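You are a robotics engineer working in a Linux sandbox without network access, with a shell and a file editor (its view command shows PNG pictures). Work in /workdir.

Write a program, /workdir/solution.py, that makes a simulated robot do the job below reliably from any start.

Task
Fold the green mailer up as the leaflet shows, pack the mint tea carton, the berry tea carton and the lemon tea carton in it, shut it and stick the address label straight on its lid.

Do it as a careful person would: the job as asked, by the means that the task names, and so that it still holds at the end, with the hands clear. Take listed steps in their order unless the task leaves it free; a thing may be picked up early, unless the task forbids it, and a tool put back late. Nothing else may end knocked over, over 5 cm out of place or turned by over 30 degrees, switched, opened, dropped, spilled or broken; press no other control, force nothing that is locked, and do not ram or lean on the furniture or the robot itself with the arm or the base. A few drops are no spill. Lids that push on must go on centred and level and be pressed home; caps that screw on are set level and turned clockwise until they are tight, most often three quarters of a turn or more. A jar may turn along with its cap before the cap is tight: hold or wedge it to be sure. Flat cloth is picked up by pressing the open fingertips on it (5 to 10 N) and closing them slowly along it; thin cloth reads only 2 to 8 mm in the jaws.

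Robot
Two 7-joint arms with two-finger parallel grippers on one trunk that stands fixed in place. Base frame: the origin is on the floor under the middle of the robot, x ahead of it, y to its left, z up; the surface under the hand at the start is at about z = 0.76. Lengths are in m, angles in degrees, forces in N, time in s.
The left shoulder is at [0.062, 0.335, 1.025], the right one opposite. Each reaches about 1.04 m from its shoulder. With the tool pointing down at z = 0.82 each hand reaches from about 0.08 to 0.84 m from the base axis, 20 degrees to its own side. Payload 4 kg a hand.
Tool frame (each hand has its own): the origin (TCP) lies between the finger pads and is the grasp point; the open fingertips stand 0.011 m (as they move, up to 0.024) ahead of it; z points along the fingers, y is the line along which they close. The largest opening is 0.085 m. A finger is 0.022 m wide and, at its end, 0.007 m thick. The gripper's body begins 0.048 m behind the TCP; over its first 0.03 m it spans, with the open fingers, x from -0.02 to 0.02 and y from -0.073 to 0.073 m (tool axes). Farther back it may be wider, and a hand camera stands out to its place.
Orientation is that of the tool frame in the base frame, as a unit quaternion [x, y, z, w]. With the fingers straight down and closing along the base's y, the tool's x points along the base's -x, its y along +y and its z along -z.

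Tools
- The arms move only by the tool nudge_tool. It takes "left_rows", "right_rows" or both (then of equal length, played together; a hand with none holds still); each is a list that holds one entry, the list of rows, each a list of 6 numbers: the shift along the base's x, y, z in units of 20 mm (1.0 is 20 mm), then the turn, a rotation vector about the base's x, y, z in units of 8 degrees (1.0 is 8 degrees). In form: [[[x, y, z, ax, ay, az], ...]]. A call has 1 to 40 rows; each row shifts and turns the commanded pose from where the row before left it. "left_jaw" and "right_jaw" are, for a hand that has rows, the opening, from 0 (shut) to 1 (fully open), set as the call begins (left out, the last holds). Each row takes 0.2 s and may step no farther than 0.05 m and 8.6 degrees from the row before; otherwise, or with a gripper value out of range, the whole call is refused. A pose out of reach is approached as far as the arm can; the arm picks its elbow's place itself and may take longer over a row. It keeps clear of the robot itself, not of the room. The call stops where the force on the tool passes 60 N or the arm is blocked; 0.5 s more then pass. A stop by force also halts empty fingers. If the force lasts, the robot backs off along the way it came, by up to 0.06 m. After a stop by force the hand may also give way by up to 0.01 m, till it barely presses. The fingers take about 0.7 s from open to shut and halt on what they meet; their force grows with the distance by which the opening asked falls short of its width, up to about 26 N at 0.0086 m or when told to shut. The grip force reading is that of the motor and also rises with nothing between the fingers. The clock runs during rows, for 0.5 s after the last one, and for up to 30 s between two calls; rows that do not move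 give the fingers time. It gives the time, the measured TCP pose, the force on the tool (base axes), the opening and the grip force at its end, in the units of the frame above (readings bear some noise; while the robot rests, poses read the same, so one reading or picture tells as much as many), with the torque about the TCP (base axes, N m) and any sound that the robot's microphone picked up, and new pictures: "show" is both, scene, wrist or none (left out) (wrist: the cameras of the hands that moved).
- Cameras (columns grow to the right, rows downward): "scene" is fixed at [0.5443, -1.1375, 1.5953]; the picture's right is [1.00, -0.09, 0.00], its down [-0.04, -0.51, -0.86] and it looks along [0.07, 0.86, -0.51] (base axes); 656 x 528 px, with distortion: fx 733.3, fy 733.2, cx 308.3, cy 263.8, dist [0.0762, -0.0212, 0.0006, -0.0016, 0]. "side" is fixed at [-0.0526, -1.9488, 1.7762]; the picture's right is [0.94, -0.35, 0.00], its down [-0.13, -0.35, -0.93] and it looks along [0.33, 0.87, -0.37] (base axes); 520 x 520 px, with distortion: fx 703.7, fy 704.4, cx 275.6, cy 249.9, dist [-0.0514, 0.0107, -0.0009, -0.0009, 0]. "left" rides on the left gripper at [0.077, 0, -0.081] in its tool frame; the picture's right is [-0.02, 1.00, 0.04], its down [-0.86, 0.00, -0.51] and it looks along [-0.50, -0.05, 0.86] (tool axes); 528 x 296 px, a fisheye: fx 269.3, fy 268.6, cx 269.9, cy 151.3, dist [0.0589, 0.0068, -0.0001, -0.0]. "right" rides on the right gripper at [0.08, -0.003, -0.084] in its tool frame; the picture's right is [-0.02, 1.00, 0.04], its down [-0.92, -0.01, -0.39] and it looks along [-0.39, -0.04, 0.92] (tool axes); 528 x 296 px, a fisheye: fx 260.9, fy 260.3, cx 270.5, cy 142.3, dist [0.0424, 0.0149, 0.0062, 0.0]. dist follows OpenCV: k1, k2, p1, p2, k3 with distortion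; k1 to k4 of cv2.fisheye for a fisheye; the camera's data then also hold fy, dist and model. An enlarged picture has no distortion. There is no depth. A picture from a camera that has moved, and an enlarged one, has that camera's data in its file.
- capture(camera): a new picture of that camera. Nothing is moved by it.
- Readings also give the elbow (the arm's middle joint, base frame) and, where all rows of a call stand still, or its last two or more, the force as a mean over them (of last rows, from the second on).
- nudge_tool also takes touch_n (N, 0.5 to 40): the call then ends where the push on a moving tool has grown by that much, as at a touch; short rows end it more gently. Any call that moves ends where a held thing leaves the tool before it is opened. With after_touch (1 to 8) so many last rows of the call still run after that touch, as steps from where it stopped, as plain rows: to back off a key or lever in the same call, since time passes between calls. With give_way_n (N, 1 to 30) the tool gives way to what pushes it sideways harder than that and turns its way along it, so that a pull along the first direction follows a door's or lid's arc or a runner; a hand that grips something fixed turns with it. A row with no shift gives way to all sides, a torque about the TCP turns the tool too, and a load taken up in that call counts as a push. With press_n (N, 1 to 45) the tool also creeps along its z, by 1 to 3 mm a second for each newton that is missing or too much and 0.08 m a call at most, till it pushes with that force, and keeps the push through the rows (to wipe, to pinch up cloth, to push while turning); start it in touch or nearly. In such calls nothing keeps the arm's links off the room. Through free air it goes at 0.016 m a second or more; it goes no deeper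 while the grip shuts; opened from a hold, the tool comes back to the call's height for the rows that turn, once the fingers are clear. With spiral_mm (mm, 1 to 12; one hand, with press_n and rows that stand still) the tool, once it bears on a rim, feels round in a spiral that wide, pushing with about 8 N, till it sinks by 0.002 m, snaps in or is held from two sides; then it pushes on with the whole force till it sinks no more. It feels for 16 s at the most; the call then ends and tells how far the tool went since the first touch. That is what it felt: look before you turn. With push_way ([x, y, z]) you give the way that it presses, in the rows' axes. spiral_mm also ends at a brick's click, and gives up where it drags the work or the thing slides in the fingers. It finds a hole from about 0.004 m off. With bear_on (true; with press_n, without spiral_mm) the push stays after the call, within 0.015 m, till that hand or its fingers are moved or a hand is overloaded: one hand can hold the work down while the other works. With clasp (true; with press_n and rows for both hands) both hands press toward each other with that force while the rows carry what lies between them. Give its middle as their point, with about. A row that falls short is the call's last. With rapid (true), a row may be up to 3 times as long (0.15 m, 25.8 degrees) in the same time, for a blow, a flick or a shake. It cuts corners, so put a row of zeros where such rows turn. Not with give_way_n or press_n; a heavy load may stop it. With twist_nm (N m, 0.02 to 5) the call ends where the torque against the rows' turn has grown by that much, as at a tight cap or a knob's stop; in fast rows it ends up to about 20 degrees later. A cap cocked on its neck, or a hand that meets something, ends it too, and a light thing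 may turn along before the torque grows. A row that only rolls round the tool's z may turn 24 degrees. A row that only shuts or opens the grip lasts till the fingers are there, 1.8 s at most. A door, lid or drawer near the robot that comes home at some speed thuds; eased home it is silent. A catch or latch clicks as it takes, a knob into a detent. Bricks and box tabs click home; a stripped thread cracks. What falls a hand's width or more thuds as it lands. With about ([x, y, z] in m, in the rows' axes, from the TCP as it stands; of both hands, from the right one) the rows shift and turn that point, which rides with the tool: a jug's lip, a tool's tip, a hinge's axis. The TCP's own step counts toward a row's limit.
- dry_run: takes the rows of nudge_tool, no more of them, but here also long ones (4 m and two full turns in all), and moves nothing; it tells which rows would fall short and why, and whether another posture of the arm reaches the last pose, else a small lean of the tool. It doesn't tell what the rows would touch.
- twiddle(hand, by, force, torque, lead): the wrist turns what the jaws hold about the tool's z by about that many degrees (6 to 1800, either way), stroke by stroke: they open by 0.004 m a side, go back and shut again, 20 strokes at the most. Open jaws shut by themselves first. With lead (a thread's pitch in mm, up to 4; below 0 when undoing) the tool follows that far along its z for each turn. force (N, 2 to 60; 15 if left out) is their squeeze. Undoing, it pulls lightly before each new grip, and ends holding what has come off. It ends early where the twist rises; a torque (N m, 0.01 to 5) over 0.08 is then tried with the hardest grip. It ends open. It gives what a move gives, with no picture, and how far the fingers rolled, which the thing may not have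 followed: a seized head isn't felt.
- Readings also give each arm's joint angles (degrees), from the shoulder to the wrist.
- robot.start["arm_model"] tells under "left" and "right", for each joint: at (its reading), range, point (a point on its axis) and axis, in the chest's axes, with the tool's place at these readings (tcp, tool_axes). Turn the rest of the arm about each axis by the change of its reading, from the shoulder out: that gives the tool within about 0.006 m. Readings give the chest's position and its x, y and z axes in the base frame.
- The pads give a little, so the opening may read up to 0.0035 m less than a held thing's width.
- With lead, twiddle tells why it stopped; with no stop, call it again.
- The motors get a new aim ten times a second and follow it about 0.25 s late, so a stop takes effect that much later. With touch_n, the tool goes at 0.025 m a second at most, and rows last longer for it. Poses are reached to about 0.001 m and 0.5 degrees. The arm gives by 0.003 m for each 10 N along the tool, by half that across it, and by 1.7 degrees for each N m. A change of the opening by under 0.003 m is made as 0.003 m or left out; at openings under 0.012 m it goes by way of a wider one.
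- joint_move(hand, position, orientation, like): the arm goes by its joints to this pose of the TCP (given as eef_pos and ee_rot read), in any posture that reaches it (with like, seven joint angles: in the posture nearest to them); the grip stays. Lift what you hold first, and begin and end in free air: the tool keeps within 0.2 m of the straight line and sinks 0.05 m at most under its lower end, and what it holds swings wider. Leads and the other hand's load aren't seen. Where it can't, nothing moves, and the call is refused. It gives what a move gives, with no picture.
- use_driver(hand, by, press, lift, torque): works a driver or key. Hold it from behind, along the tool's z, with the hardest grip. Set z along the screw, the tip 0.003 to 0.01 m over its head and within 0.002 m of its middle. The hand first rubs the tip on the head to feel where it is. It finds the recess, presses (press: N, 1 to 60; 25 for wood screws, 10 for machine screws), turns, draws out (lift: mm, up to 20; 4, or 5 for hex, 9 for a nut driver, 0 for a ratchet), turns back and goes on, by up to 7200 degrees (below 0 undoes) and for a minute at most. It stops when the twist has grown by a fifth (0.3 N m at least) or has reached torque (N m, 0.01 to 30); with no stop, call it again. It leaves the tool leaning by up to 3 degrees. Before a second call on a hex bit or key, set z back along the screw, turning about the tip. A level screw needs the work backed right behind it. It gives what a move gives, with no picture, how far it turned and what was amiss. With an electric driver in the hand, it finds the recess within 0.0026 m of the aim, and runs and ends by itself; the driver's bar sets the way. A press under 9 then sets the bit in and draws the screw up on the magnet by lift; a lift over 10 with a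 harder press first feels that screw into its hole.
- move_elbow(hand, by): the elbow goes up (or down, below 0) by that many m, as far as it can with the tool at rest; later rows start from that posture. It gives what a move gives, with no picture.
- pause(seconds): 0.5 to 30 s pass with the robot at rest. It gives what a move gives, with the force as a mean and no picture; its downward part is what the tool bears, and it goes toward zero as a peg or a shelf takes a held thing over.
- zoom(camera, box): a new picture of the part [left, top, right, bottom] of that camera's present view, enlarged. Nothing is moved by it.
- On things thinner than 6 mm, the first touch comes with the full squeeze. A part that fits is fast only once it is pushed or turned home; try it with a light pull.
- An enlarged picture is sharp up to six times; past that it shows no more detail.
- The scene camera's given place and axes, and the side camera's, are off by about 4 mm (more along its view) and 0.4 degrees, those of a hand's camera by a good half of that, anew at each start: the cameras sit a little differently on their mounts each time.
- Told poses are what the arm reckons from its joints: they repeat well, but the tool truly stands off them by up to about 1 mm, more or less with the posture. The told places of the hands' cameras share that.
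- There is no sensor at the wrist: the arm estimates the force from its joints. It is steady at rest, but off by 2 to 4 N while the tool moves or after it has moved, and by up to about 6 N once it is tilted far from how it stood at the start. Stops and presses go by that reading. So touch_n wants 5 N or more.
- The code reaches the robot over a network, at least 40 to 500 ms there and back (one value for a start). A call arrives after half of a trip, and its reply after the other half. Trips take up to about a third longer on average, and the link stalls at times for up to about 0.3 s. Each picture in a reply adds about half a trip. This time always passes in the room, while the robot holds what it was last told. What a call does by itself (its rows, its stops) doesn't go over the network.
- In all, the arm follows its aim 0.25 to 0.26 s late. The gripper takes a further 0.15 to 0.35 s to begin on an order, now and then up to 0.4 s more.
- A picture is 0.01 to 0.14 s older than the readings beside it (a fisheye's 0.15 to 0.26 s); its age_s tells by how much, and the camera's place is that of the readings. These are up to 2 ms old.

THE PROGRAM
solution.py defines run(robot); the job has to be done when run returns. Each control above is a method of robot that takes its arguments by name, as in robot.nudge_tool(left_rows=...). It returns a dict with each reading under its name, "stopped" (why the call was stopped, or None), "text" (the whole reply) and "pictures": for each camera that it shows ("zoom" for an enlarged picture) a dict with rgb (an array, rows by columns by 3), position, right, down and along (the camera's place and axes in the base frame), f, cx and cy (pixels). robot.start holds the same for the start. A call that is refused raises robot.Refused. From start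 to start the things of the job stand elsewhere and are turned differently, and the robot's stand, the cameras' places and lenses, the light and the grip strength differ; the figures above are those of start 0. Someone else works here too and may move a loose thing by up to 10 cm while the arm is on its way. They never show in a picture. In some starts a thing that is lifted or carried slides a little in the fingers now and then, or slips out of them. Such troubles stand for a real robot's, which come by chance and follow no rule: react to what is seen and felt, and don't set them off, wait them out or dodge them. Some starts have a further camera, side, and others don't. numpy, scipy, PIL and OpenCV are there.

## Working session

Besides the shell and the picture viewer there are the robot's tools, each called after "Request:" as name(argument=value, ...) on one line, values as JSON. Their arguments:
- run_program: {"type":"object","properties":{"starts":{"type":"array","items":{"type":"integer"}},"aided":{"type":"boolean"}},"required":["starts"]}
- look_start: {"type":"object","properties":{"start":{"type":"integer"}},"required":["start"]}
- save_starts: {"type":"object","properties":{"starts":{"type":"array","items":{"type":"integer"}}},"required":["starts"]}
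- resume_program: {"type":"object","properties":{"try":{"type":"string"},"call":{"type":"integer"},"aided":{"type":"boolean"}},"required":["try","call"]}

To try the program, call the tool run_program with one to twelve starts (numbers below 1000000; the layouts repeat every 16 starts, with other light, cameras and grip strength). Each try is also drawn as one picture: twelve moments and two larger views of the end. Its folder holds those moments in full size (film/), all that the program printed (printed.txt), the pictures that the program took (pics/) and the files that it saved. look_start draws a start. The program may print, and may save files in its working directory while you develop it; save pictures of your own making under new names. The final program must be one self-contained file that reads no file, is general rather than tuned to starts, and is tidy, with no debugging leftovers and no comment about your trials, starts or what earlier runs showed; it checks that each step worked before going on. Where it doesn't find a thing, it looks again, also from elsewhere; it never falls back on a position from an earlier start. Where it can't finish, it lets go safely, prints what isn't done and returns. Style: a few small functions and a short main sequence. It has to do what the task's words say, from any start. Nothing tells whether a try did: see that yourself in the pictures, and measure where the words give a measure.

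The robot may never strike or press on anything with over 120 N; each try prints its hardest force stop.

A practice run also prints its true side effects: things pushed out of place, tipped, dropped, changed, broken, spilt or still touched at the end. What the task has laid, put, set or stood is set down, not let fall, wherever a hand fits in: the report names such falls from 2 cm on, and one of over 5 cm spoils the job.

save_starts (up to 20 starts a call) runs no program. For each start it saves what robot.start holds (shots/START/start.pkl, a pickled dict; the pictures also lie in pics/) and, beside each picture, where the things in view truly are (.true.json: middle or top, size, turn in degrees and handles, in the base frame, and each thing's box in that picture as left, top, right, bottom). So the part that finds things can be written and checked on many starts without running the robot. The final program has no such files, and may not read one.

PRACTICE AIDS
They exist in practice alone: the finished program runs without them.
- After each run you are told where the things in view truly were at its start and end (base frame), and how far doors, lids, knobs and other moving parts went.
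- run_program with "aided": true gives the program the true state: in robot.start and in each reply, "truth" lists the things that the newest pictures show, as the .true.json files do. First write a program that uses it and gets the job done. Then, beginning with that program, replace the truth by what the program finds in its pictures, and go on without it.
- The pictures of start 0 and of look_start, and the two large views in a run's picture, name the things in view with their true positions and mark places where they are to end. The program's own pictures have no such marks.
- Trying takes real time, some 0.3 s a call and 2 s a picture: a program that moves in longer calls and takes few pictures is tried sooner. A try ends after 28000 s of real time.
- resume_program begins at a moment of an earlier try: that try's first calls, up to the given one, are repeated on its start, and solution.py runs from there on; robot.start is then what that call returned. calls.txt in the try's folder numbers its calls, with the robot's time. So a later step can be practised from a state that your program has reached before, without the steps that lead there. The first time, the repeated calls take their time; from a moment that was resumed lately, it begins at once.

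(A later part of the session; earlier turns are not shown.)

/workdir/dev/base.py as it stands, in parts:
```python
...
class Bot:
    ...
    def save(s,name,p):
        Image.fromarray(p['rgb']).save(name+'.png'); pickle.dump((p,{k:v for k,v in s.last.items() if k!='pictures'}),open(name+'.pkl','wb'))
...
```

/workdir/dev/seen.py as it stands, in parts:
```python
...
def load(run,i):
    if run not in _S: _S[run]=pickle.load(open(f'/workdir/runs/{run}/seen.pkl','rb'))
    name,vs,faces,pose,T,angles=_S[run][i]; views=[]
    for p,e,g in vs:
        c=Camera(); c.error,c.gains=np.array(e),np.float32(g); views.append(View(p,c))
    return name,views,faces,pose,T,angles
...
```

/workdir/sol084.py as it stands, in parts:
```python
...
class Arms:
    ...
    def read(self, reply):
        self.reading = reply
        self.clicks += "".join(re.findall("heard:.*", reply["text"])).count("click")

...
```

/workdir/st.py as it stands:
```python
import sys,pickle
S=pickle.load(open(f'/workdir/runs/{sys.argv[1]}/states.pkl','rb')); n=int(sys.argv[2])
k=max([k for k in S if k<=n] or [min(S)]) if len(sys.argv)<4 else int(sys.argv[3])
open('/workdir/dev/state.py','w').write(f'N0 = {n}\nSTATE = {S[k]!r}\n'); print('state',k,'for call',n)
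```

View /workdir/pics/b.png

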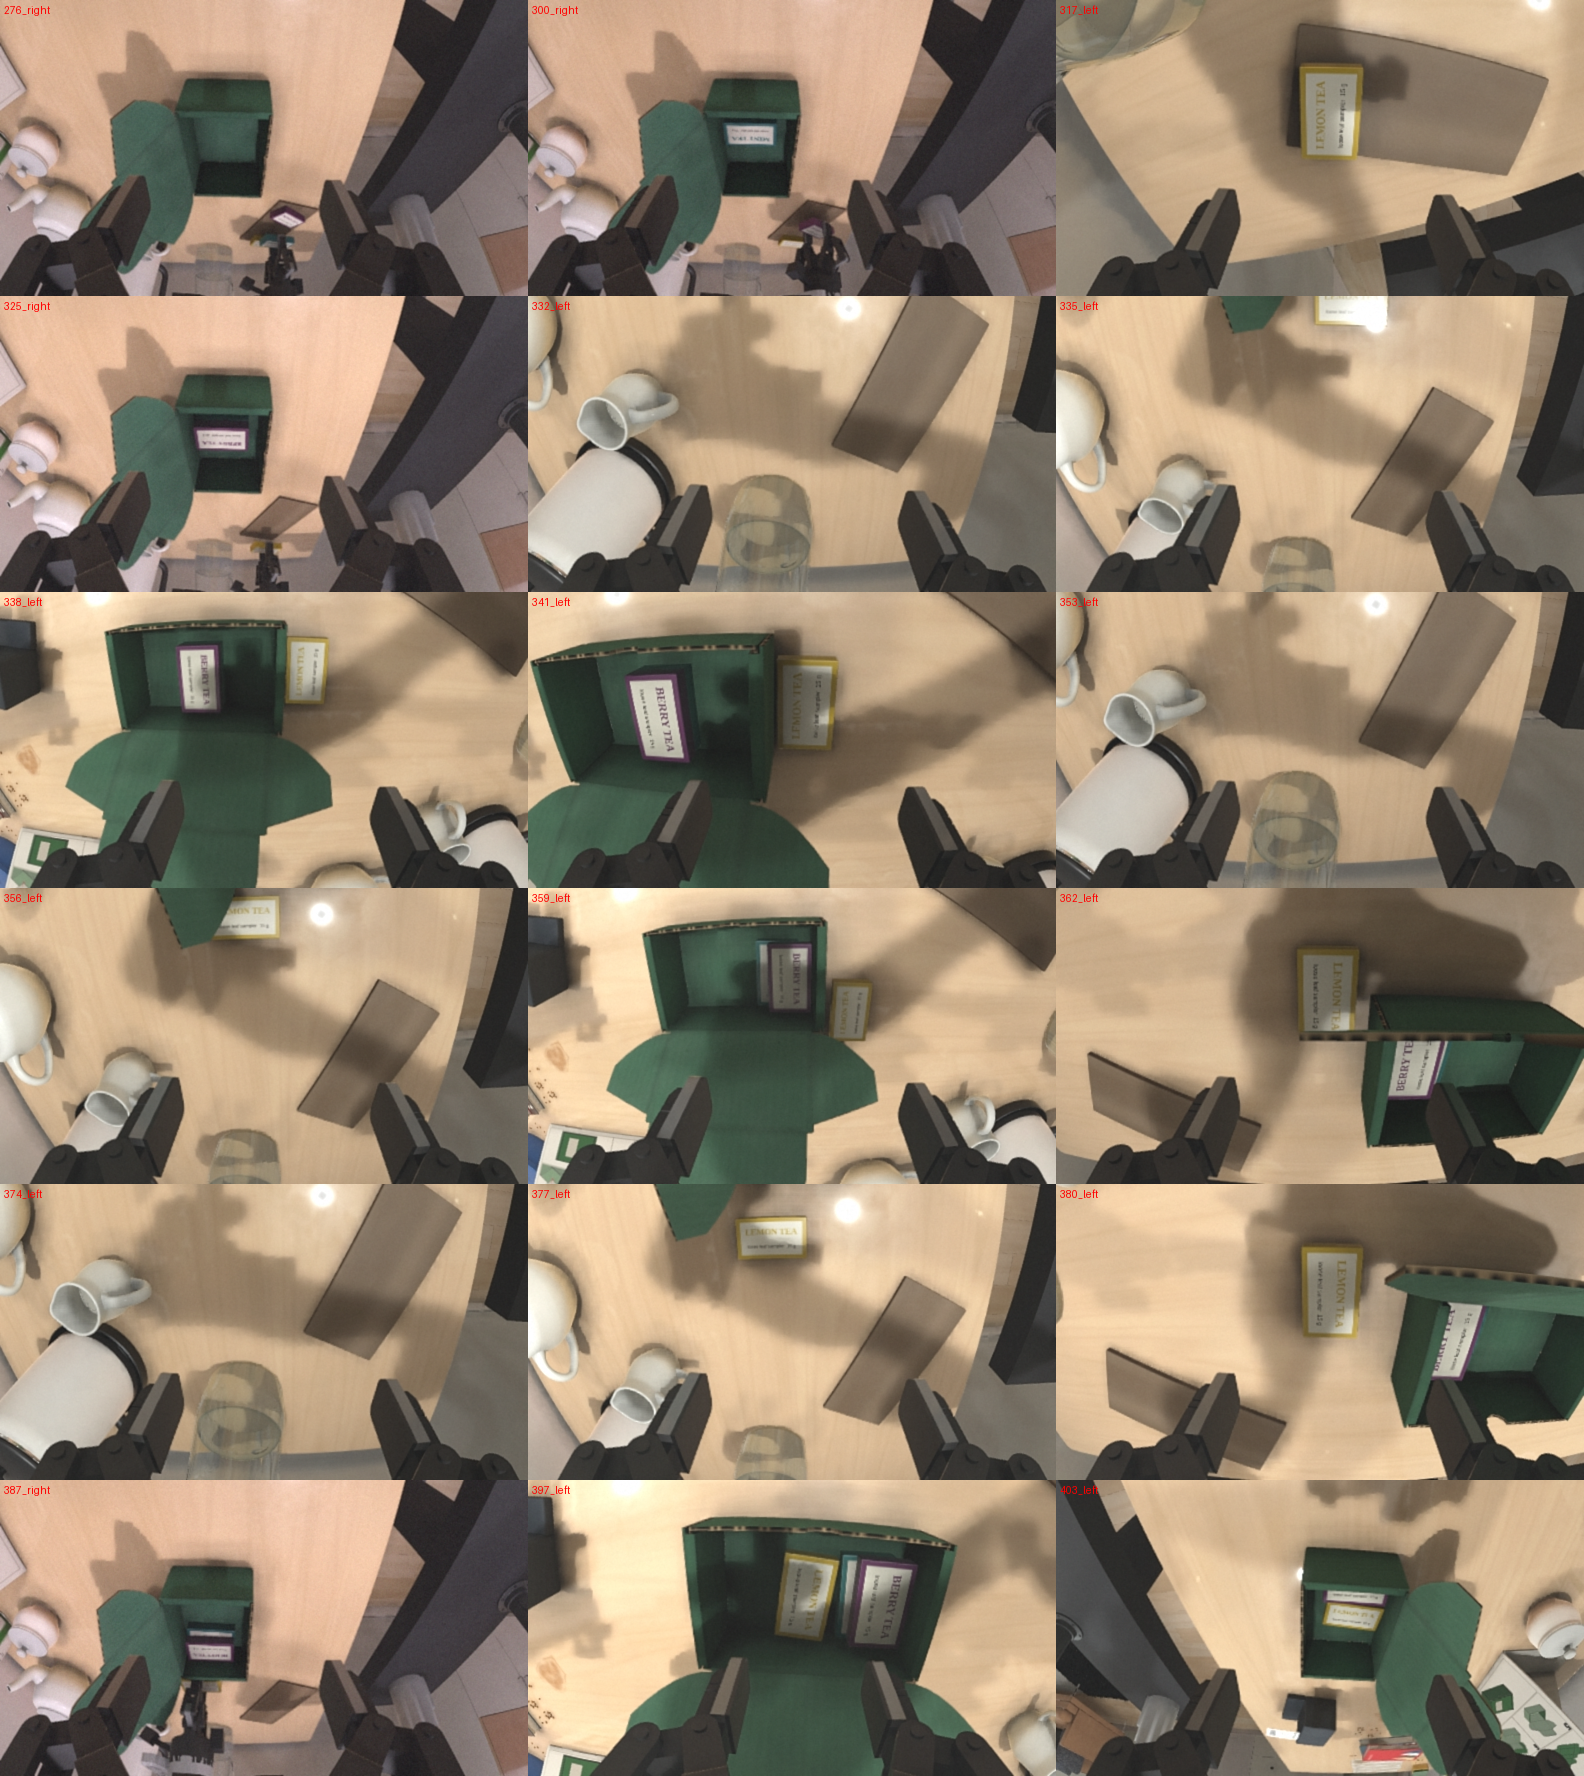

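```bash
cd /workdir && for s in 50000 50003; do ls runs/084_start$s/pics | grep png | sed 's/.png//; s/_left/l/; s/_right/r/' | tr '\n' ' '; echo; done; cat mk.sh; ls dev src
```

```text
000l 000r 000_scene 000_side 008l 009r 016l 017r 024l 025r 033l 034r 062l 063r 090l 091r 123l 124r 155l 156r 176l 177r 196l 197r 234l 235r 262l 263r 266l 267r 270l 273l 280r 291l 294l 297l 305r 315l 318l 322l 329r 339l 345l 346r 378l 379r 394l 396r 400r 403r 406r 409r 416l 421l 462l 463r 465l 466r 
000l 000r 000_scene 000_side 008l 009r 016l 017r 024l 025r 035l 036r 044l 045r 073l 074r 100l 101r 132l 133r 162l 163r 181l 182r 201l 202r 221l 222r 257l 258r 282l 283r 286l 287r 291l 294l 301r 312l 315l 318l 325r 336l 339l 342l 349r 356l 359l 362l 369r 380l 385l 386r 418l 419r 434l 435r 440r 443r 446r 449r 456l 460l 501l 502r 504l 505r 
#!/bin/bash
# mk.sh EXP [TRY CALL [STATEKEY]]
cd /workdir
if [ -n "$2" ]; then python3 st.py $2 $3 $4; else echo "STATE = None" > dev/state.py; fi
cat src/*.py dev/dbg.py dev/state.py dev/$1.py > solution.py; python3 -m py_compile solution.py
dev:
base.py
boardwatch.py
cam.py
clear.py
cmap.py
dbg.py
e1.py
e2.py
e3.py
e4.py
elb.py
elb2.py
elb3.py
elb4.py
ends.py
evalcarton.py
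evalears.py
evalfit.py
evallabel.py
evalmap.py
evalplain.py
evaltop.py
fake.py
kin.py
label_exp.py
labelviews.py
lay.py
lay2.py
off.py
regcarton.py
seen.py
state.py
why.py
x1.py
x2.py
x20.py
x21.py
x22.py
x23.py
x24.py
x25.py
x26.py
x3.py
x4.py
x5.py
x6.py

src:
10_geom.py
20_arms.py
30_model.py
40_vision.py
45_common.py
50_fold.py
60_pack.py
70_main.py
```

```bash
cd /workdir && cat > dev/mont.py <<'E'
import sys
from PIL import Image, ImageDraw
run=sys.argv[1]; n=sys.argv[2:]
W,H=440,247
cols=3
im=Image.new('RGB',(W*cols,H*((len(n)+cols-1)//cols)))
for i,k in enumerate(n):
    f=k[:3]+{'l':'_left','r':'_right'}.get(k[3:],k[3:])
    p=Image.open(f'runs/{run}/pics/{f}.png').convert('RGB').resize((W,H))
    ImageDraw.Draw(p).text((4,4),k,fill=(255,0,0))
    im.paste(p,((i%cols)*W,(i//cols)*H))
im.save('pics/b.png')
E
python3 dev/mont.py 084_start50003 025r 036r 045r 349r 356l 359l 362l 369r 380l; cat dev/dbg.py dev/x1.py st.py
```

```text
import pickle, time, sys
from PIL import Image
np.set_printoptions(precision=1, suppress=True, linewidth=200)
LOG, JLOG = open('log.txt', 'w'), open('joints.txt', 'w')
SHORT = {'front wall': 'F', 'back wall': 'B', 'lid': 'lid', 'tuck flap': 'tuck'}
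for _s in ('left', 'right'):
    for _a, _b in (('front ear', 'fe'), ('back ear', 'be'), ('outer wall', 'o'), ('wall top', 't'), ('inner wall', 'i'), ('lid wing', 'w')):
        SHORT[_s + ' ' + _a] = _s[0].upper() + _b
N0 = 0
class Spy:
    def __init__(s, robot):
        s.r = robot; s.start = robot.start; s.Refused = robot.Refused; s.n = N0; s.last = robot.start; s.hand = 'right'; s.all = {}
        s.truth = {t['name']: t for t in robot.start.get('truth', [])}; s.cams = dict(robot.start.get('pictures') or {})
    def __getattr__(s, name):
        def call(**kw):
            if 'box' in globals(): remember()
            r = getattr(s.r, name)(**kw); s.n += 1
            if 'truth' in r: s.truth = {t['name']: t for t in r['truth']}
            if name in ('nudge_tool', 'pause'): s.all = {}
            s.all.update(s.truth); EVER.update(s.truth)
            if 'clock' in r:
                s.last = r
                if 'left_joint angles' in r: print(s.n, name, f"{r['clock']:.0f}", *[np.round(np.r_[r[h + '_joint angles'], np.multiply(r[h + '_eef_pos'], 1000), r[h + '_contact_force']]).astype(int).tolist() for h in ('left', 'right')], file=JLOG, flush=True)
            for h in ('left', 'right'):
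                if h + '_rows' in kw: s.hand = h
            if name not in ('zoom', 'capture'):
                extra = [l[:150] for l in r['text'].split('\n') if not l.startswith(('left_', 'right_', 'left j', 'right j', 'chest', 'clock', 'stops so far')) and 'as much as was asked' not in l]
                if extra: log('   !', s.n, name, extra)
            return r
        return call
def log(*a): print(*a, file=LOG, flush=True)
def parts(d):
    DONE = {'l': box.angles.get(('inner', LEFT)) and arms.clicks >= 4 or N0 > 200, 'r': box.angles.get(('inner', RIGHT)) and arms.clicks >= 2 or N0 > 200}
    return ' '.join(f"{SHORT.get(k[13:], k)}={t['now']:.0f}" for k, t in sorted(d.items()) if 'now' in t and abs(t['now']) > (7 if k.endswith('ear') else 2.5) and not (k.endswith('ear') and 85 < t['now'] < 95) and not (DONE.get(k[13]) and k.endswith(('r wall', 'top'))))
def boxerr():
    m = spy.truth.get('green mailer')
    if not m or getattr(box, 'pose', None) is None: return ''
    p = apply(np.linalg.inv(box.pose), np.multiply(m['centre'], 1000))
    return f"box({p[0]:.0f},{p[1]:.0f},{p[2]:.0f},{(m['yaw'] - np.degrees(np.arctan2(box.pose[1, 0], box.pose[0, 0])) + 180) % 360 - 180:.0f},t{m['tilt']})"
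JR = np.array([[-175, 175], [-126, 126], [-175, 175], [2, 145], [-175, 175], [-117, 117], [-175, 175]])
def joints():
    out = ''
    for h in ('left', 'right'):
        q = np.array(spy.last[h + '_joint angles']); m = np.minimum(q - JR[:, 0], JR[:, 1] - q)
        out += ''.join(f' {h[0]}j{i + 1}={q[i]:.0f}' for i in np.where(m < 10)[0])
    return out
def note(*a):
    remember()
    h = spy.hand; r = spy.last
    R = box.pose[:3, :3] if getattr(box, 'pose', None) is not None else np.eye(3)
    k = LEFT if h == 'left' else RIGHT
    e = R.T @ (arms.pose(k) - arms.aim[k])[:3, 3]
    f = lambda v: '(' + ','.join(f'{x:.0f}' for x in v) + ')'
    log(f"#{spy.n}", *[f'{x:.1f}' if isinstance(x, float) else x for x in a], h[0], 'F' + f(R.T @ r[h + '_contact_force']), 'e' + f(e), f"w{r[h + '_gripper_width'] * 1000:.1f}", boxerr(), parts(spy.truth), joints())
def keep(name, p):
    Image.fromarray(p['rgb']).save(name + '.png'); pickle.dump((p, {k: v for k, v in spy.last.items() if k != 'pictures'}, spy.truth), open(name + '.pkl', 'wb'))
def snap(name, size=380, at=(0, 20, 80), cam='scene', world=None):
    pic = spy.cams.get(cam) or spy.capture(camera=cam)['pictures'][cam]
    spy.cams[cam] = pic
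    P = (apply(box.pose, at) if world is None else np.asarray(world)) / 1000; d = P - pic['position']; z = d @ pic['along']
    c = np.array([pic['cx'] + pic['f'] * (d @ pic['right']) / z, pic['cy'] + pic['f'] * (d @ pic['down']) / z]); h = size / 2000 * pic['f'] / z
    H, W = pic['rgb'].shape[:2]; hw = h * W / H
    r = spy.zoom(camera=cam, box=[int(max(0, c[0] - hw)), int(max(0, c[1] - h)), int(min(W, c[0] + hw)), int(min(H, c[1] + h))])
    im = r['pictures']['zoom']['rgb'].copy(); cv2.putText(im, f'{spy.n} {name}', (5, 25), 0, 0.9, (255, 0, 0), 2)
    Image.fromarray(im).save(f's{spy.n:03d}_{name}.png')
    allparts()
def allparts(cams=None):
    d = {}; cams = cams or ('scene', 'left' if spy.hand == 'right' else 'right', spy.hand)
    for c in cams:
        spy.capture(camera=c); d.update(spy.truth)
    ALL.update(d); log('      all:', parts(d))
ALL = {}
class Box: pose = None
def true_pose():
    m = spy.truth['green mailer']
    ax = [t['axis'] for k, t in spy.truth.items() if k.endswith('right outer wall')]
    return shift(m['centre'][0] * 1000, m['centre'][1] * 1000, m['foot_top_z'][0] * 1000) @ turn(Z, m['yaw'])
def setup(robot):
    global spy, arms, box
    spy = Spy(robot); arms = Arms(spy); box = Mailer()

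real_run = run
def run(robot):
    import traceback
    setup(robot)
    if STATE: restore(STATE)
    try: main()
    except Exception:
        log(traceback.format_exc().strip().split('\n')[-1], [f.name + str(f.lineno) for f in traceback.extract_tb(sys.exc_info()[2])]); snap('fail')
    try: result()
    except Exception as e: log('no result', e)
    pickle.dump(SEEN, open('seen.pkl', 'wb')); pickle.dump(STATES, open('states.pkl', 'wb'))
def hush():
    try: spy.r.zoom(camera='scene', box=[0, 0, 40, 32])
    except Exception: pass


class Abort(Exception): pass
SEEN = []; STATES = {}
def remember():
    STATES[spy.n] = (place_of(box.pose).tolist(), {k: float(v) for k, v in box.angles.items()}, {h: (c.error.tolist(), c.gains.tolist()) for h, c in arms.cameras.items()}, {h: bool(v) for h, v in arms.holding.items()}, {h: (o, np.array(w).tolist()) for h, (o, w) in arms.exits.items()}, None if box.home is None else [float(v) for v in box.home], arms.clicks)
def restore(st):
    box.pose, box.angles = placed(*st[0]), st[1]; arms.holding = st[3]; arms.exits = st[4]; box.home = st[5]; arms.clicks = st[6]; box.clearance = lambda pose: 50
    for h, (e, g) in st[2].items(): arms.cameras[h].error, arms.cameras[h].gains = np.array(e), np.float32(g)
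def short(k): return {'front': 'F', 'back': 'B'}.get(k, k) if isinstance(k, str) else 'LxR'[k[1] + 1] + k[0][0]
def seen(name, views, faces, q, pose, more=''):
    t = spy.all.get('green mailer' if name == 'mailer' else name); e = ''
    if t:
        T = placed(t['centre'][0] * 1000, t['centre'][1] * 1000, t['foot_top_z'][name != 'mailer'] * 1000, t['yaw']); e = place_of(np.linalg.inv(T) @ pose); e[3] = wrap(e[3], 0, 180)
        e = f"err {e} tilt {t['tilt']}" + ('' if name == 'mailer' else f" size {t['size'][0] * 1000:.0f}x{t['size'][1] * 1000:.0f}")
    if isinstance(more, dict): more = ' '.join(f'{short(k)}={v:.0f}' for k, v in more.items()) + ' | ' + parts(spy.all)
    log(f'#{spy.n} [{len(SEEN)}] see {name[:7]} q={q:.2f}', place_of(pose if name == 'mailer' else np.linalg.inv(box.pose) @ pose), e, more)
    SEEN.append((name, [(v.picture, v.camera.error, v.camera.gains) for v in views], faces, pose, dict(spy.all), dict(box.angles)))

EVER = {}
def rel(name):
    m, t = EVER.get('green mailer'), EVER.get(name)
    if not t: return ''
    T = lambda t, k: placed(t['centre'][0] * 1000, t['centre'][1] * 1000, t['foot_top_z'][k] * 1000, t['yaw'])
    return f"{name[:5]} {place_of(np.linalg.inv(T(m, 0) if m else box.pose) @ T(t, 1)).round()} t{t['tilt']}"
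def result():
    if EVER: log('RESULT', *[rel(n) for n in ('mint tea carton', 'berry tea carton', 'lemon tea carton', 'address label')], parts(EVER))
    hush()
def main():
    import builtins
    global print
    print = lambda *a, **k: builtins.print(*a, **k) if k else log('RESULT', *a)
    real_run(spy)
import sys,pickle
S=pickle.load(open(f'/workdir/runs/{sys.argv[1]}/states.pkl','rb')); n=int(sys.argv[2])
k=max([k for k in S if k<=n] or [min(S)]) if len(sys.argv)<4 else int(sys.argv[3])
open('/workdir/dev/state.py','w').write(f'N0 = {n}\nSTATE = {S[k]!r}\n'); print('state',k,'for call',n)
```

View /workdir/pics/b.png

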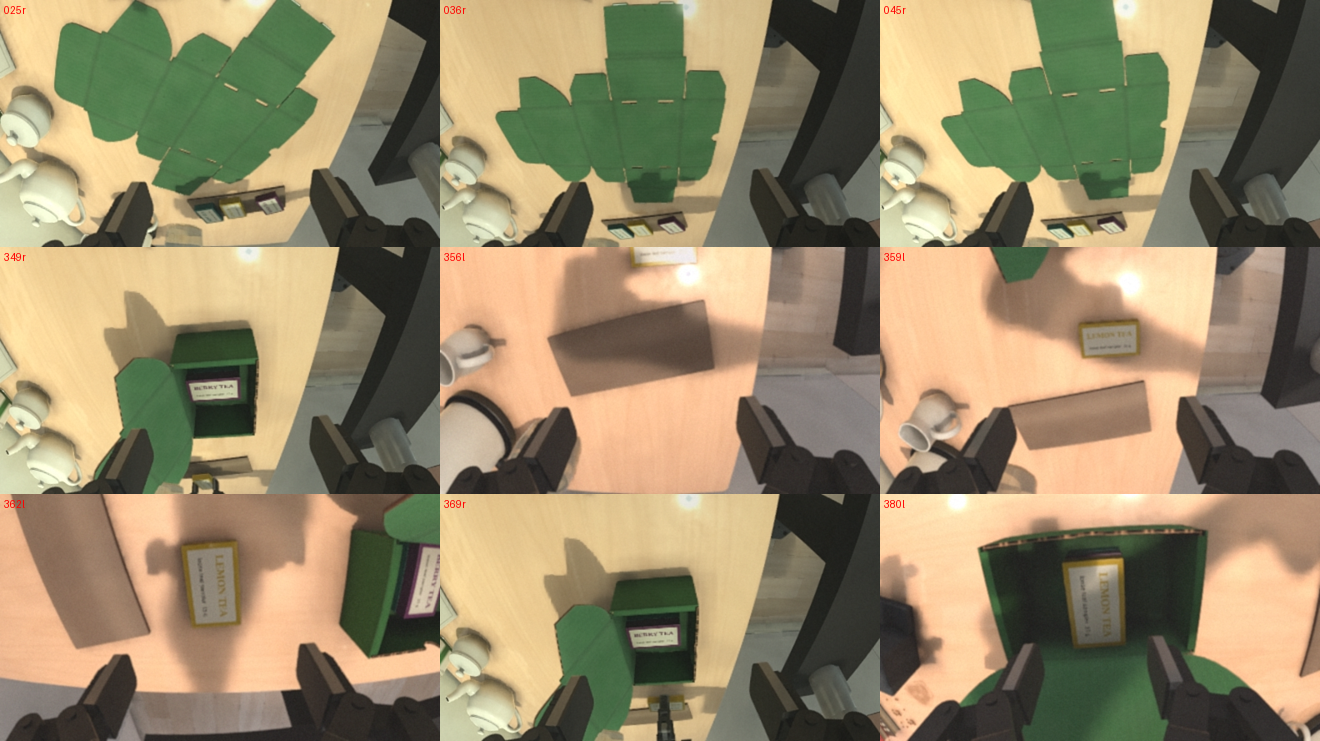

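```bash
cd /workdir && sed -n 1,20p solution.py && sed -n 57,250p solution.py
```

```text
"""Folds the green mailer, packs the three tea cartons in it, shuts it and sticks the address label on its lid.

Lengths are in mm, angles in degrees, and poses are 4 x 4 matrices. The mailer's frame lies on the table under the middle
of its base, with u to the right and v from the front wall to the back wall. LEFT and RIGHT stand for a hand or a side.
"""
import contextlib
import re

import cv2
import numpy as np
from scipy.spatial.transform import Rotation

LEFT, RIGHT = -1, 1
NAME = {LEFT: "left", RIGHT: "right"}
X, Y, Z = np.eye(3)
TIP, WRIST = 24.0, (0, 0, -309)


# Geometry

def apart(pose, other):
    return np.linalg.norm((pose - other)[:3, 3])


def tool(place, along=-Z, camera=-Y, point=(0, 0, TIP)):
    """The tool pose with its fingers `along`, its camera toward `camera` and its `point` at `place`."""
    z = unit(along)
    x = unit(camera - z * np.dot(camera, z))
    pose = np.eye(4)
    pose[:3, :3] = np.column_stack([x, np.cross(z, x), z])
    return shift(place) @ pose @ shift(np.negative(point))


def fingertip(opening):
    """How far the fingertips stand ahead of the TCP."""
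    return np.interp(opening, [0, 30, 51, 70, 85], [24, 23.5, 21, 16, 11])


def leaning(toward, degrees):
    """The direction of the fingers of a hand that leans `toward` a level direction."""
    return -unit(toward) * sin(degrees) - Z * cos(degrees)


def steps(first, last, size):
    return np.linspace(first, last, int(np.ceil(abs(last - first) / size)) + 1)


# Moving the arms

class Unfinished(Exception):
    """A step did not work."""


DOWN = Rotation.from_matrix(tool((0, 0, 0), camera=X)[:3, :3])


def lean_and_heading(pose, near):
    """Splits a tool's turn into its lean and the heading of its camera, taken within half a turn of `near`."""
    axis = np.cross(-Z, pose[:3, 2])
    lean = axis / (np.linalg.norm(axis) + 1e-9) * np.arccos(np.clip(-pose[2, 2], -1, 1))
    heading = bearing(Rotation.from_rotvec(-lean).apply(pose[:3, 0]))
    return np.r_[lean, np.radians(wrap(heading, near))]


def row(first, last):
    spin = Rotation.from_matrix(last[:3, :3] @ first[:3, :3].T).as_rotvec(degrees=True)
    return np.r_[(last[:3, 3] - first[:3, 3]) / 20, spin / 8]


def advance(pose, step):
    moved = shift(step[:3] * 20) @ pose
    moved[:3, :3] = Rotation.from_rotvec(step[3:] * 8, degrees=True).as_matrix() @ pose[:3, :3]
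    return moved


def shoulder(hand):
    return np.array([62, -335 * hand, 1025])


def wrist_reach(hand, pose):
    return np.linalg.norm(apply(pose, WRIST) - shoulder(hand))


def within_reach(hand, pose):
    """Leans a pose toward the shoulder as far as the arm's length demands."""
    inward = shoulder(hand) - pose[:3, 3]
    poses = (turn(np.cross(Z, inward), angle, pose[:3, 3]) @ pose for angle in range(45))
    return next((pose for pose in poses if wrist_reach(hand, pose) < 715), pose)


class Arms:
    """Both arms, moved along lists of tool poses, and their cameras."""

    def __init__(self, robot):
        self.robot, self.reading, self.clicks = robot, robot.start, 0
        self.aim = {hand: self.pose(hand) for hand in NAME}
        self.holding, self.exits = {hand: False for hand in NAME}, {}
        self.cameras = {hand: Camera() for hand in NAME}

    def read(self, reply):
        self.reading = reply
        self.clicks += "".join(re.findall("heard:.*", reply["text"])).count("click")

    def pose(self, hand):
        pose = shift(np.multiply(self.reading[NAME[hand] + "_eef_pos"], 1000))
        pose[:3, :3] = Rotation.from_quat(self.reading[NAME[hand] + "_ee_rot"]).as_matrix()
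        return pose

    def force(self, hand):
        return np.array(self.reading[NAME[hand] + "_contact_force"])

    def opening(self, hand):
        return self.reading[NAME[hand] + "_gripper_width"] * 1000

    def track(self, paths, stride):
        """Splits the paths into steps that are short enough for one row each."""
        track = [self.aim]
        for goals in zip(*paths.values()):
            start = track[-1]
            legs = {hand: row(start[hand], goal) for hand, goal in zip(paths, goals)}
            count = int(max(max(np.linalg.norm(leg[:3]) * 20 / stride, np.linalg.norm(leg[3:])) for leg in legs.values()) - 1e-6) + 1
            track += [{hand: advance(start[hand], leg * (n + 1) / count) for hand, leg in legs.items()} for n in range(count)]
        return track[1:]

    def move_both(self, paths, stride=30, jaw=None, loaded=False, **options):
        """Follows the paths together and tells whether a touch ended the motion; an elbow that meets the room is raised.

        The rows start from the measured pose, or from the last aim where the hand is `loaded` on purpose."""
        if not loaded:
            self.aim.update({hand: self.pose(hand) for hand in paths})
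        if jaw is not None:
            options.update({NAME[hand] + "_jaw": float(min(jaw / 85, 1)) for hand in paths})
            self.holding.update(dict.fromkeys(paths, False))
        track = self.track(paths, stride)
        while track:
            legs = list(zip([self.aim] + track, track[:40]))
            rows = {NAME[hand] + "_rows": [[row(a[hand], b[hand]).tolist() for a, b in legs]] for hand in paths}
            self.read(self.robot.nudge_tool(**rows, **options))
            stop, text = self.reading["stopped"], self.reading["text"]
            self.aim.update({hand: self.pose(hand) for hand in paths} if stop or "press_n" in options else legs[-1][1])
            freed = any(re.search(NAME[hand] + " (upper |fore)arm leant", text) and self.move_elbow(hand, 40) > 10 for hand in paths)
            if stop and "left the tool" in stop:
                if any(self.holding[hand] for hand in paths):
                    self.holding.update(dict.fromkeys(paths, False))
                    raise Unfinished("something slipped out of the fingers")
            elif stop and not freed and "touch_n" in options:
                return True
            elif stop and not freed or "out of reach" in text and any(apart(self.aim[hand], self.pose(hand)) > 30 for hand in paths):
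                raise Unfinished("a hand could not get where it had to")
            done = int(re.search(r"in row (\d+)", text)[1]) - freed if stop else 40
            track = self.track({hand: [poses[hand] for poses in track[done:]] for hand in paths}, stride)
        return False

    def move(self, hand, path, **options):
        return self.move_both({hand: path}, **options)

    def route(self, hand, goal, height, count=9):
        """The way to a pose: up to `height`, across while the wrist turns within its range, and down."""
        start = self.pose(hand)
        wound = bearing(start[:3, 3] - shoulder(hand)) + hand * self.reading[NAME[hand] + "_joint angles"][6]
        ends = [np.r_[lean_and_heading(pose, near), pose[:2, 3], max(pose[2, 3], height)] for pose, near in ((start, wound), (goal, 35 * hand))]
        path = []
        for state in np.linspace(*ends, count):
            path.append(shift(state[4:]))
            path[-1][:3, :3] = (Rotation.from_rotvec(state[:3]) * Rotation.from_rotvec(state[3] * Z) * DOWN).as_matrix()
        return [within_reach(hand, pose) for pose in path] + [goal]

    def travel(self, goals, height, **options):
        self.move_both({hand: self.route(hand, goal, height) for hand, goal in goals.items()}, **options)

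    def settle(self, hand, pose):
        """Brings the arm at this pose back into its usual posture, from which it drifts whenever the wrist turns."""
        name, azimuth = NAME[hand], bearing(apply(pose, WRIST) - shoulder(hand))
        like = [hand * azimuth - 16, 25, -30, 85, 0, 75, hand * wrap(bearing(pose[:, 0]) - azimuth) - 12]
        position, orientation = (pose[:3, 3] / 1000).tolist(), Rotation.from_matrix(pose[:3, :3]).as_quat().tolist()
        if any(np.abs(np.subtract(self.reading[name + "_joint angles"], like)) > (90, 90, 12, 90, 60, 70, 90)):
            with contextlib.suppress(self.robot.Refused):
                self.read(self.robot.joint_move(hand=name, position=position, orientation=orientation, like=like))

    def elbow_height(self, hand):
        return self.reading[NAME[hand] + "_elbow"][2] * 1000

    def move_elbow(self, hand, distance):
        """Raises or lowers an elbow and returns how far it went."""
        before = self.elbow_height(hand)
        with contextlib.suppress(self.robot.Refused):
            self.read(self.robot.move_elbow(hand=NAME[hand], by=distance / 1000))
        return self.elbow_height(hand) - before

    def spread_elbows(self):
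        """Lowers both elbows outward, so that they stay apart when the hands work close together."""
        for hand in NAME:
            self.move_elbow(hand, 1190 - self.elbow_height(hand))

    def grip(self, hand, opening):
        self.move(hand, [self.aim[hand]], jaw=opening, loaded=True)
        self.holding[hand] = self.opening(hand) > opening + 0.2 and self.reading[NAME[hand] + "_grasp_force"] > 3
        return self.opening(hand)

    def wait(self, seconds):
        self.read(self.robot.pause(seconds=seconds))

    def look(self, *hands):
        self.wait(0.5)
        return [View(self.robot.capture(camera=NAME[hand])["pictures"][NAME[hand]], self.cameras[hand]) for hand in hands]


# The shapes of the things

FRONT, BACK, LID, TUCK = (np.array([0, v, 1.5]) for v in (-54, 54, 122, 226.7))
HUB, WORK_X = np.array([0, 40, 0]), 520
LABEL_PLACE = shift(20, 2, 70)
CARTON, CARTON_PANEL, LABEL = (81, 49, 17), (71, 40, 0), (50, 70, 0)
```

```bash
cd /workdir && sed -n 556,708p solution.py && sed -n 1326,1350p solution.py
```

```text
    return lambda points: sample(distance, cells(points)[None], 0).min()


# Handling the mailer

class Mailer:
    """What is known of the mailer: its pose, the angles of its creases and the room around it."""

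    def __init__(self):
        self.pose, self.angles = placed(540, 0, 760, -90), dict.fromkeys(PANELS, 0)
        self.home = self.clearance = None

    @property
    def table(self):
        return self.pose[2, 3]

    def place(self, x=WORK_X):
        """A pose square to the robot, in the lane where the mailer is worked on."""
        return placed(x, self.home[1], self.table, -90)

    def squeeze(self, pose, margin=18, more=()):
        """The cost of a pose in which the blank, or `more` points that go with it, come close to other things."""
        return 10 * max(0, margin - self.clearance(apply(pose, np.vstack([*OUTLINES.values(), *more]))))

    def fit(self, views, guess, shape):
        """Fits the pose, and the angles that `shape` gives a guess for, to the views."""
        bent = lambda values: self.angles | dict(zip(shape, values[4:]))
        faces = lambda values: mailer_faces(placed(*values[:4]), bent(values))
        values, agreement = refine(views, green, faces, [*place_of(guess), *shape.values()], [10, 10, 0.01, 5] + [10] * len(shape))
        return agreement, placed(*values[:4]), bent(values)

    def locate(self, views, shapes=({},)):
        """Measures the mailer anew; `shapes` holds the crease angles that it may have by now."""
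        guess, loose = self.pose, {name: self.angles[name] for name in LOOSE if 3 < abs(self.angles[name]) != 90}
        for _ in range(2):
            agreement, pose, angles = max((self.fit(views, guess, loose | shape) for shape in shapes), key=lambda fit: fit[0])
            if agreement > 0.6:
                self.pose, self.angles = pose, angles
                return True
            guess = search(views, green, lambda pose: mailer_faces(pose, self.angles | shapes[0]), guess, range(-30, 31, 6), 132)
        return False


def both(paths, **options):
    return arms.move_both({hand: [box.pose @ pose for pose in path] for hand, path in paths.items()}, **options)


def go(hand, path, **options):
    """Moves a hand along poses given in the mailer's frame."""
    return both({hand: path}, **options)


def travel(hand, pose, height=130, **options):
    arms.travel({hand: box.pose @ pose}, box.table + height, **options)


def local(hand):
    return np.linalg.inv(box.pose) @ arms.pose(hand)


def rise(hand, distance=60, **options):
    return arms.move(hand, [shift(0, 0, distance) @ arms.pose(hand)], **options)


def press(hand, force, bear_on=True):
    """Presses straight down; the slant of the push makes up for the way the arm gives."""
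    way = unit(0.35 * unit((shoulder(hand) - arms.pose(hand)[:3, 3]) * (1, 1, 0)) - Z)
    arms.move(hand, [arms.pose(hand)] * 8, press_n=force, push_way=way.tolist(), bear_on=bear_on)
    back = -arms.pose(hand)[:3, :3].T @ way
    opening, offsets = arms.exits.get(hand, (None, [20 * back]))
    arms.exits[hand] = opening, [0.68 * force * back + offset for offset in [0, *offsets]]


def pinch(hand, thickness=3):
    width = arms.grip(hand, 0)
    if abs(width - thickness) > 1.7:
        raise Unfinished("the fingers missed the card")


def take(hand, grip, opening=45, way=((0, 0, -60),), thickness=3):
    """Pinches the card; the hand comes in, and later leaves, by the `way` (in the tool's frame)."""
    path = [grip @ shift(offset) for offset in reversed(way)] + [grip]
    travel(hand, path[0], height=205, jaw=opening)
    arms.exits[hand] = opening, way
    if go(hand, path, stride=5, touch_n=14):
        raise Unfinished("the fingers ran into the card")
    pinch(hand, thickness)


def let_go(*hands):
    """Ends the hands' grips or presses; each hand goes back the way it came, as far as it can."""
    for hand in hands:
        opening, way = arms.exits.pop(hand, (None, ()))
        if opening:
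            arms.grip(hand, opening)
        path = [arms.pose(hand) @ shift(offset) for offset in way]
        with contextlib.suppress(Unfinished):
            arms.move(hand, path)
            if path and apart(path[-1], arms.pose(hand)) > 5:
                arms.move(hand, path[-1:])


def look_from(poses):
    try:
        arms.travel(poses, box.table + 215, jaw=85)
    except Unfinished:
        if any(local(hand)[2, 3] < 180 for hand in poses):
            raise
    for hand, pose in poses.items():
        arms.settle(hand, pose)
    return arms.look(*poses)


def lookout(hand, ahead=-20):
    return tool(box.pose[:3, 3] + (ahead, -hand * 165, 215), leaning(-hand * Y, 20), -hand * Y)


def find_mailer(*shapes):
    """Takes the hands off the mailer and looks at it, from other places too if need be."""
    let_go(*reversed(list(arms.exits)))
    for ahead in (-20, -80, 50):
        if box.locate(look_from({hand: lookout(hand, ahead) for hand in NAME}), shapes or ({},)):
            return
    raise Unfinished("the mailer was not seen in the shape that it should have by now")


def persist(step, *arguments, tries=3):
    """Repeats a step until its own checks pass."""
    for left in reversed(range(tries)):
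        try:
            return step(*arguments)
        except Unfinished:
            if not left:
                raise


def fold(step, hand, shape, tries=4):
    """Repeats a folding step until it goes through and the creases are seen to stay near their angles in `shape`."""
    for _ in range(tries):
        trouble = None
        try:
            step(hand)
        except Unfinished as error:
            trouble = error
        stages = np.linspace(list(shape.values()), [box.angles[name] for name in shape], 3 if shape else 1)
        find_mailer(*(dict(zip(shape, stage)) for stage in stages))
        if not trouble and all(box.angles[name] > angle - 15 for name, angle in shape.items() if angle > 0):
            return
    raise trouble or Unfinished("a crease sprang back")


# Laying the flat mailer square

# The job

def withdraw():
    """Sets down whatever is still held and takes the hands away."""
    for hand in NAME:
        with contextlib.suppress(Unfinished, arms.robot.Refused):
            if arms.holding[hand]:
                rise(hand, -120, stride=3, touch_n=6)
            let_go(hand)
            rise(hand, max(0, 215 - local(hand)[2, 3]))


def run(robot):
    global arms, box
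    arms, box = Arms(robot), Mailer()
    jobs = [fold_mailer, pack_cartons, shut_mailer, stick_label]
    try:
        while jobs:
            jobs[0]()
            jobs.pop(0)
        print("The mailer is folded, packed, shut and labelled.")
    except (Unfinished, robot.Refused) as trouble:
        withdraw()
        print(f"Stopped because {trouble}. Not done:", ", ".join(job.__name__.replace("_", " ") for job in jobs))
```

```bash
cd /workdir && ls runs | grep '^083' | tr '\n' ' '; python3 - <<'E'
import pickle,glob,json
for d in sorted(glob.glob('runs/083_*'))[:2]:
    S=pickle.load(open(d+'/states.pkl','rb'))
    print(d,S[max(k for k in S if k<=262)])
for n in ('256_left','257_right','311_left'):
    print(json.load(open(f'runs/084_start50014/pics/{n}.json'))['position'])
E
grep -n "make_room" -r src; cat dev/x26.py
```

```text
083_start30000 083_start30001 083_start30003 083_start30004 083_start30010 083_start30012 083_start40001 083_start40006 083_start40007 083_start40009 083_start40011 083_start40013 runs/083_start30000 ([519.4313923446928, 61.0977878015774, 760.0926656759226, -89.13422048257716], {'base': 0.0, 'front': 90.0, 'back': 90.0, 'lid': -26.23950181452298, 'tuck': 0.0, ('front ear', -1): 90.0, ('back ear', -1): 90.0, ('outer', -1): 90.0, ('top', -1): 90.0, ('inner', -1): 90.0, ('wing', -1): 0.0, ('front ear', 1): 90.0, ('back ear', 1): 90.0, ('outer', 1): 90.0, ('top', 1): 90.0, ('inner', 1): 90.0, ('wing', 1): 0.0}, {-1: ([0.13968643596383662, 3.4427334961924263, 3.015855796794048, -0.02447125559016196, 0.05907355140665402, -0.2219148698838314], [0.99590003490448, 1.0, 0.9827305674552917]), 1: ([1.748283548790304, 0.8254763667316796, 1.3689251421127488, 0.14546122372157094, -0.05191444976220165, -0.03036274732658341], [0.9726095795631409, 1.0, 0.9523912668228149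])}, {-1: False, 1: False}, {}, [507.1306285523191, 59.48356261720585], 4)
runs/083_start30001 ([516.7438141112308, -72.7603626005241, 759.593728628488, -89.82401343447536], {'base': 0.0, 'front': 90.0, 'back': 90.0, 'lid': -27.742306186691888, 'tuck': 0.0, ('front ear', -1): 90.0, ('back ear', -1): 90.0, ('outer', -1): 90.0, ('top', -1): 90.0, ('inner', -1): 90.0, ('wing', -1): 0.0, ('front ear', 1): 90.0, ('back ear', 1): 90.0, ('outer', 1): 90.0, ('top', 1): 90.0, ('inner', 1): 90.0, ('wing', 1): 0.0}, {-1: ([1.899416331191113, -0.7872432044804331, 1.180222715228549, -0.005300955603993519, 0.004818614687375236, 0.033633151204248604], [0.8868882060050964, 1.0, 1.170599341392517]), 1: ([0.9747962188003892, 0.43685975524138926, -1.265129347317837, 0.13829445785969743, -0.07889706019901958, 0.22353807393208244], [0.9355924725532532, 1.0, 1.2344905138015747])}, {-1: False, 1: False}, {}, [485.0, -74.92936299170657], 4)
[0.4904, 0.3432, 1.0394]
[0.4953, -0.2062, 1.0422]
[0.4384, 0.0575, 0.9959]
src/60_pack.py:58:def make_room(carton):
src/60_pack.py:81:            make_room(carton)
def main():
    arms.exits[LEFT] = 45, ((0, 0, -60),)
    arms.holding[LEFT] = False
    find_mailer()
    fold(fold_back_wall, RIGHT, {"back": 72, "lid": -25})
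```

```bash
cd /workdir && python3 - <<'E'
import re,glob
out=[]
for f in sorted(glob.glob('runs/0[678]*/log.txt')):
    us=[float(m[1]) for m in re.finditer(r'see (?:mint te|berry t|lemon t) q=0\.[5-9]\d \[\s*(-?[\d.]+)',open(f).read())]
    us=[u for u in us if abs(u)>75]
    if us: out.append((round(max(us)),f[5:-8]))
print(len(out), sorted(out,reverse=True)[:30])
E
sed -n 45,84p src/60_pack.py
```

```text
41 [(-106, '067_start10012'), (-135, '064_start10009'), (-189, '068_start10012'), (-239, '073_start20010'), (-247, '083_start30010'), (-278, '064_start10002'), (-282, '083_start40006'), (-287, '064_start10006'), (-289, '063_start9046'), (-299, '083_start40009'), (-301, '062_start6026'), (-302, '063_start9090'), (-304, '073_start20006'), (-304, '062_start1025'), (-310, '063_start9064'), (-314, '083_start30001'), (-314, '063_start9028'), (-314, '063_start9013'), (-315, '073_start20005'), (-315, '062_start3028'), (-317, '083_start30004'), (-318, '062_start8029'), (-319, '062_start4021'), (-322, '062_start5016'), (-323, '083_start40001'), (-323, '073_start20008'), (-324, '073_start20001'), (-333, '064_start10008'), (-334, '073_start20004'), (-346, '083_start40011')]
            guess = placed(*pose[:2, 3], stack_top(layer)[2, 3] if inside(pose) else box.table + 24, place_of(pose)[3])
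    raise Unfinished(f"the {name} tea carton was not found")


def slide_carton(carton, *offsets):
    """Draws a carton by its top through these level offsets."""
    arms.move(LEFT, [shift(14 * unit(offsets[0])) @ over_carton(carton, height) for height in [60] * 5 + [20]], jaw=0)
    arms.exits[LEFT] = None, [(0, 0, -90)]
    rise(LEFT, -60, stride=1.5, touch_n=6)
    arms.move(LEFT, [shift(offset - Z) @ arms.pose(LEFT) for offset in (0, *offsets)], stride=4); note('shuffled', local(LEFT)[:3, 3])
    let_go(LEFT)


def make_room(carton):
    """Slides a carton away from the mailer's side wall, or else to and fro between its neighbours."""
    if abs(aside(carton)) < 165:
        slide_carton(carton, (175 * np.sign(aside(carton)) - aside(carton)) * box.pose[:3, 0])
    else:
        slide_carton(carton, *np.outer((18, -18, 0), carton[:3, 1]))


def pick_carton(name, layer):
    """Grips a carton; one that has slipped into the mailer is drawn toward the middle instead."""
    let_go(LEFT)
    carton, width = find_carton(name, layer)
    if inside(carton):
        limit = (25 if layer else 60) * (X + Y)
        return slide_carton(carton, np.clip((stack_top(layer) - carton)[:3, 3], -limit, limit))
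    arms.move(LEFT, [over_carton(carton, 40)] * 4 + [over_carton(carton, 8)], jaw=width + 8)
    arms.exits[LEFT] = width + 8, [(0, 0, -90)]
    arms.move(LEFT, [over_carton(carton, -26)], stride=2, touch_n=6)
    depth = (over_carton(carton, 0) - arms.pose(LEFT))[2, 3]; note('down', depth)
    rise(LEFT, np.clip(depth - 13, 1, 3))
    arms.grip(LEFT, width - 6); note('grasped', width, arms.reading['left_grasp_force'])
    if not arms.holding[LEFT]:
        if depth < 10:
            make_room(carton)
        raise Unfinished(f"the fingers missed the {name} tea carton")
```

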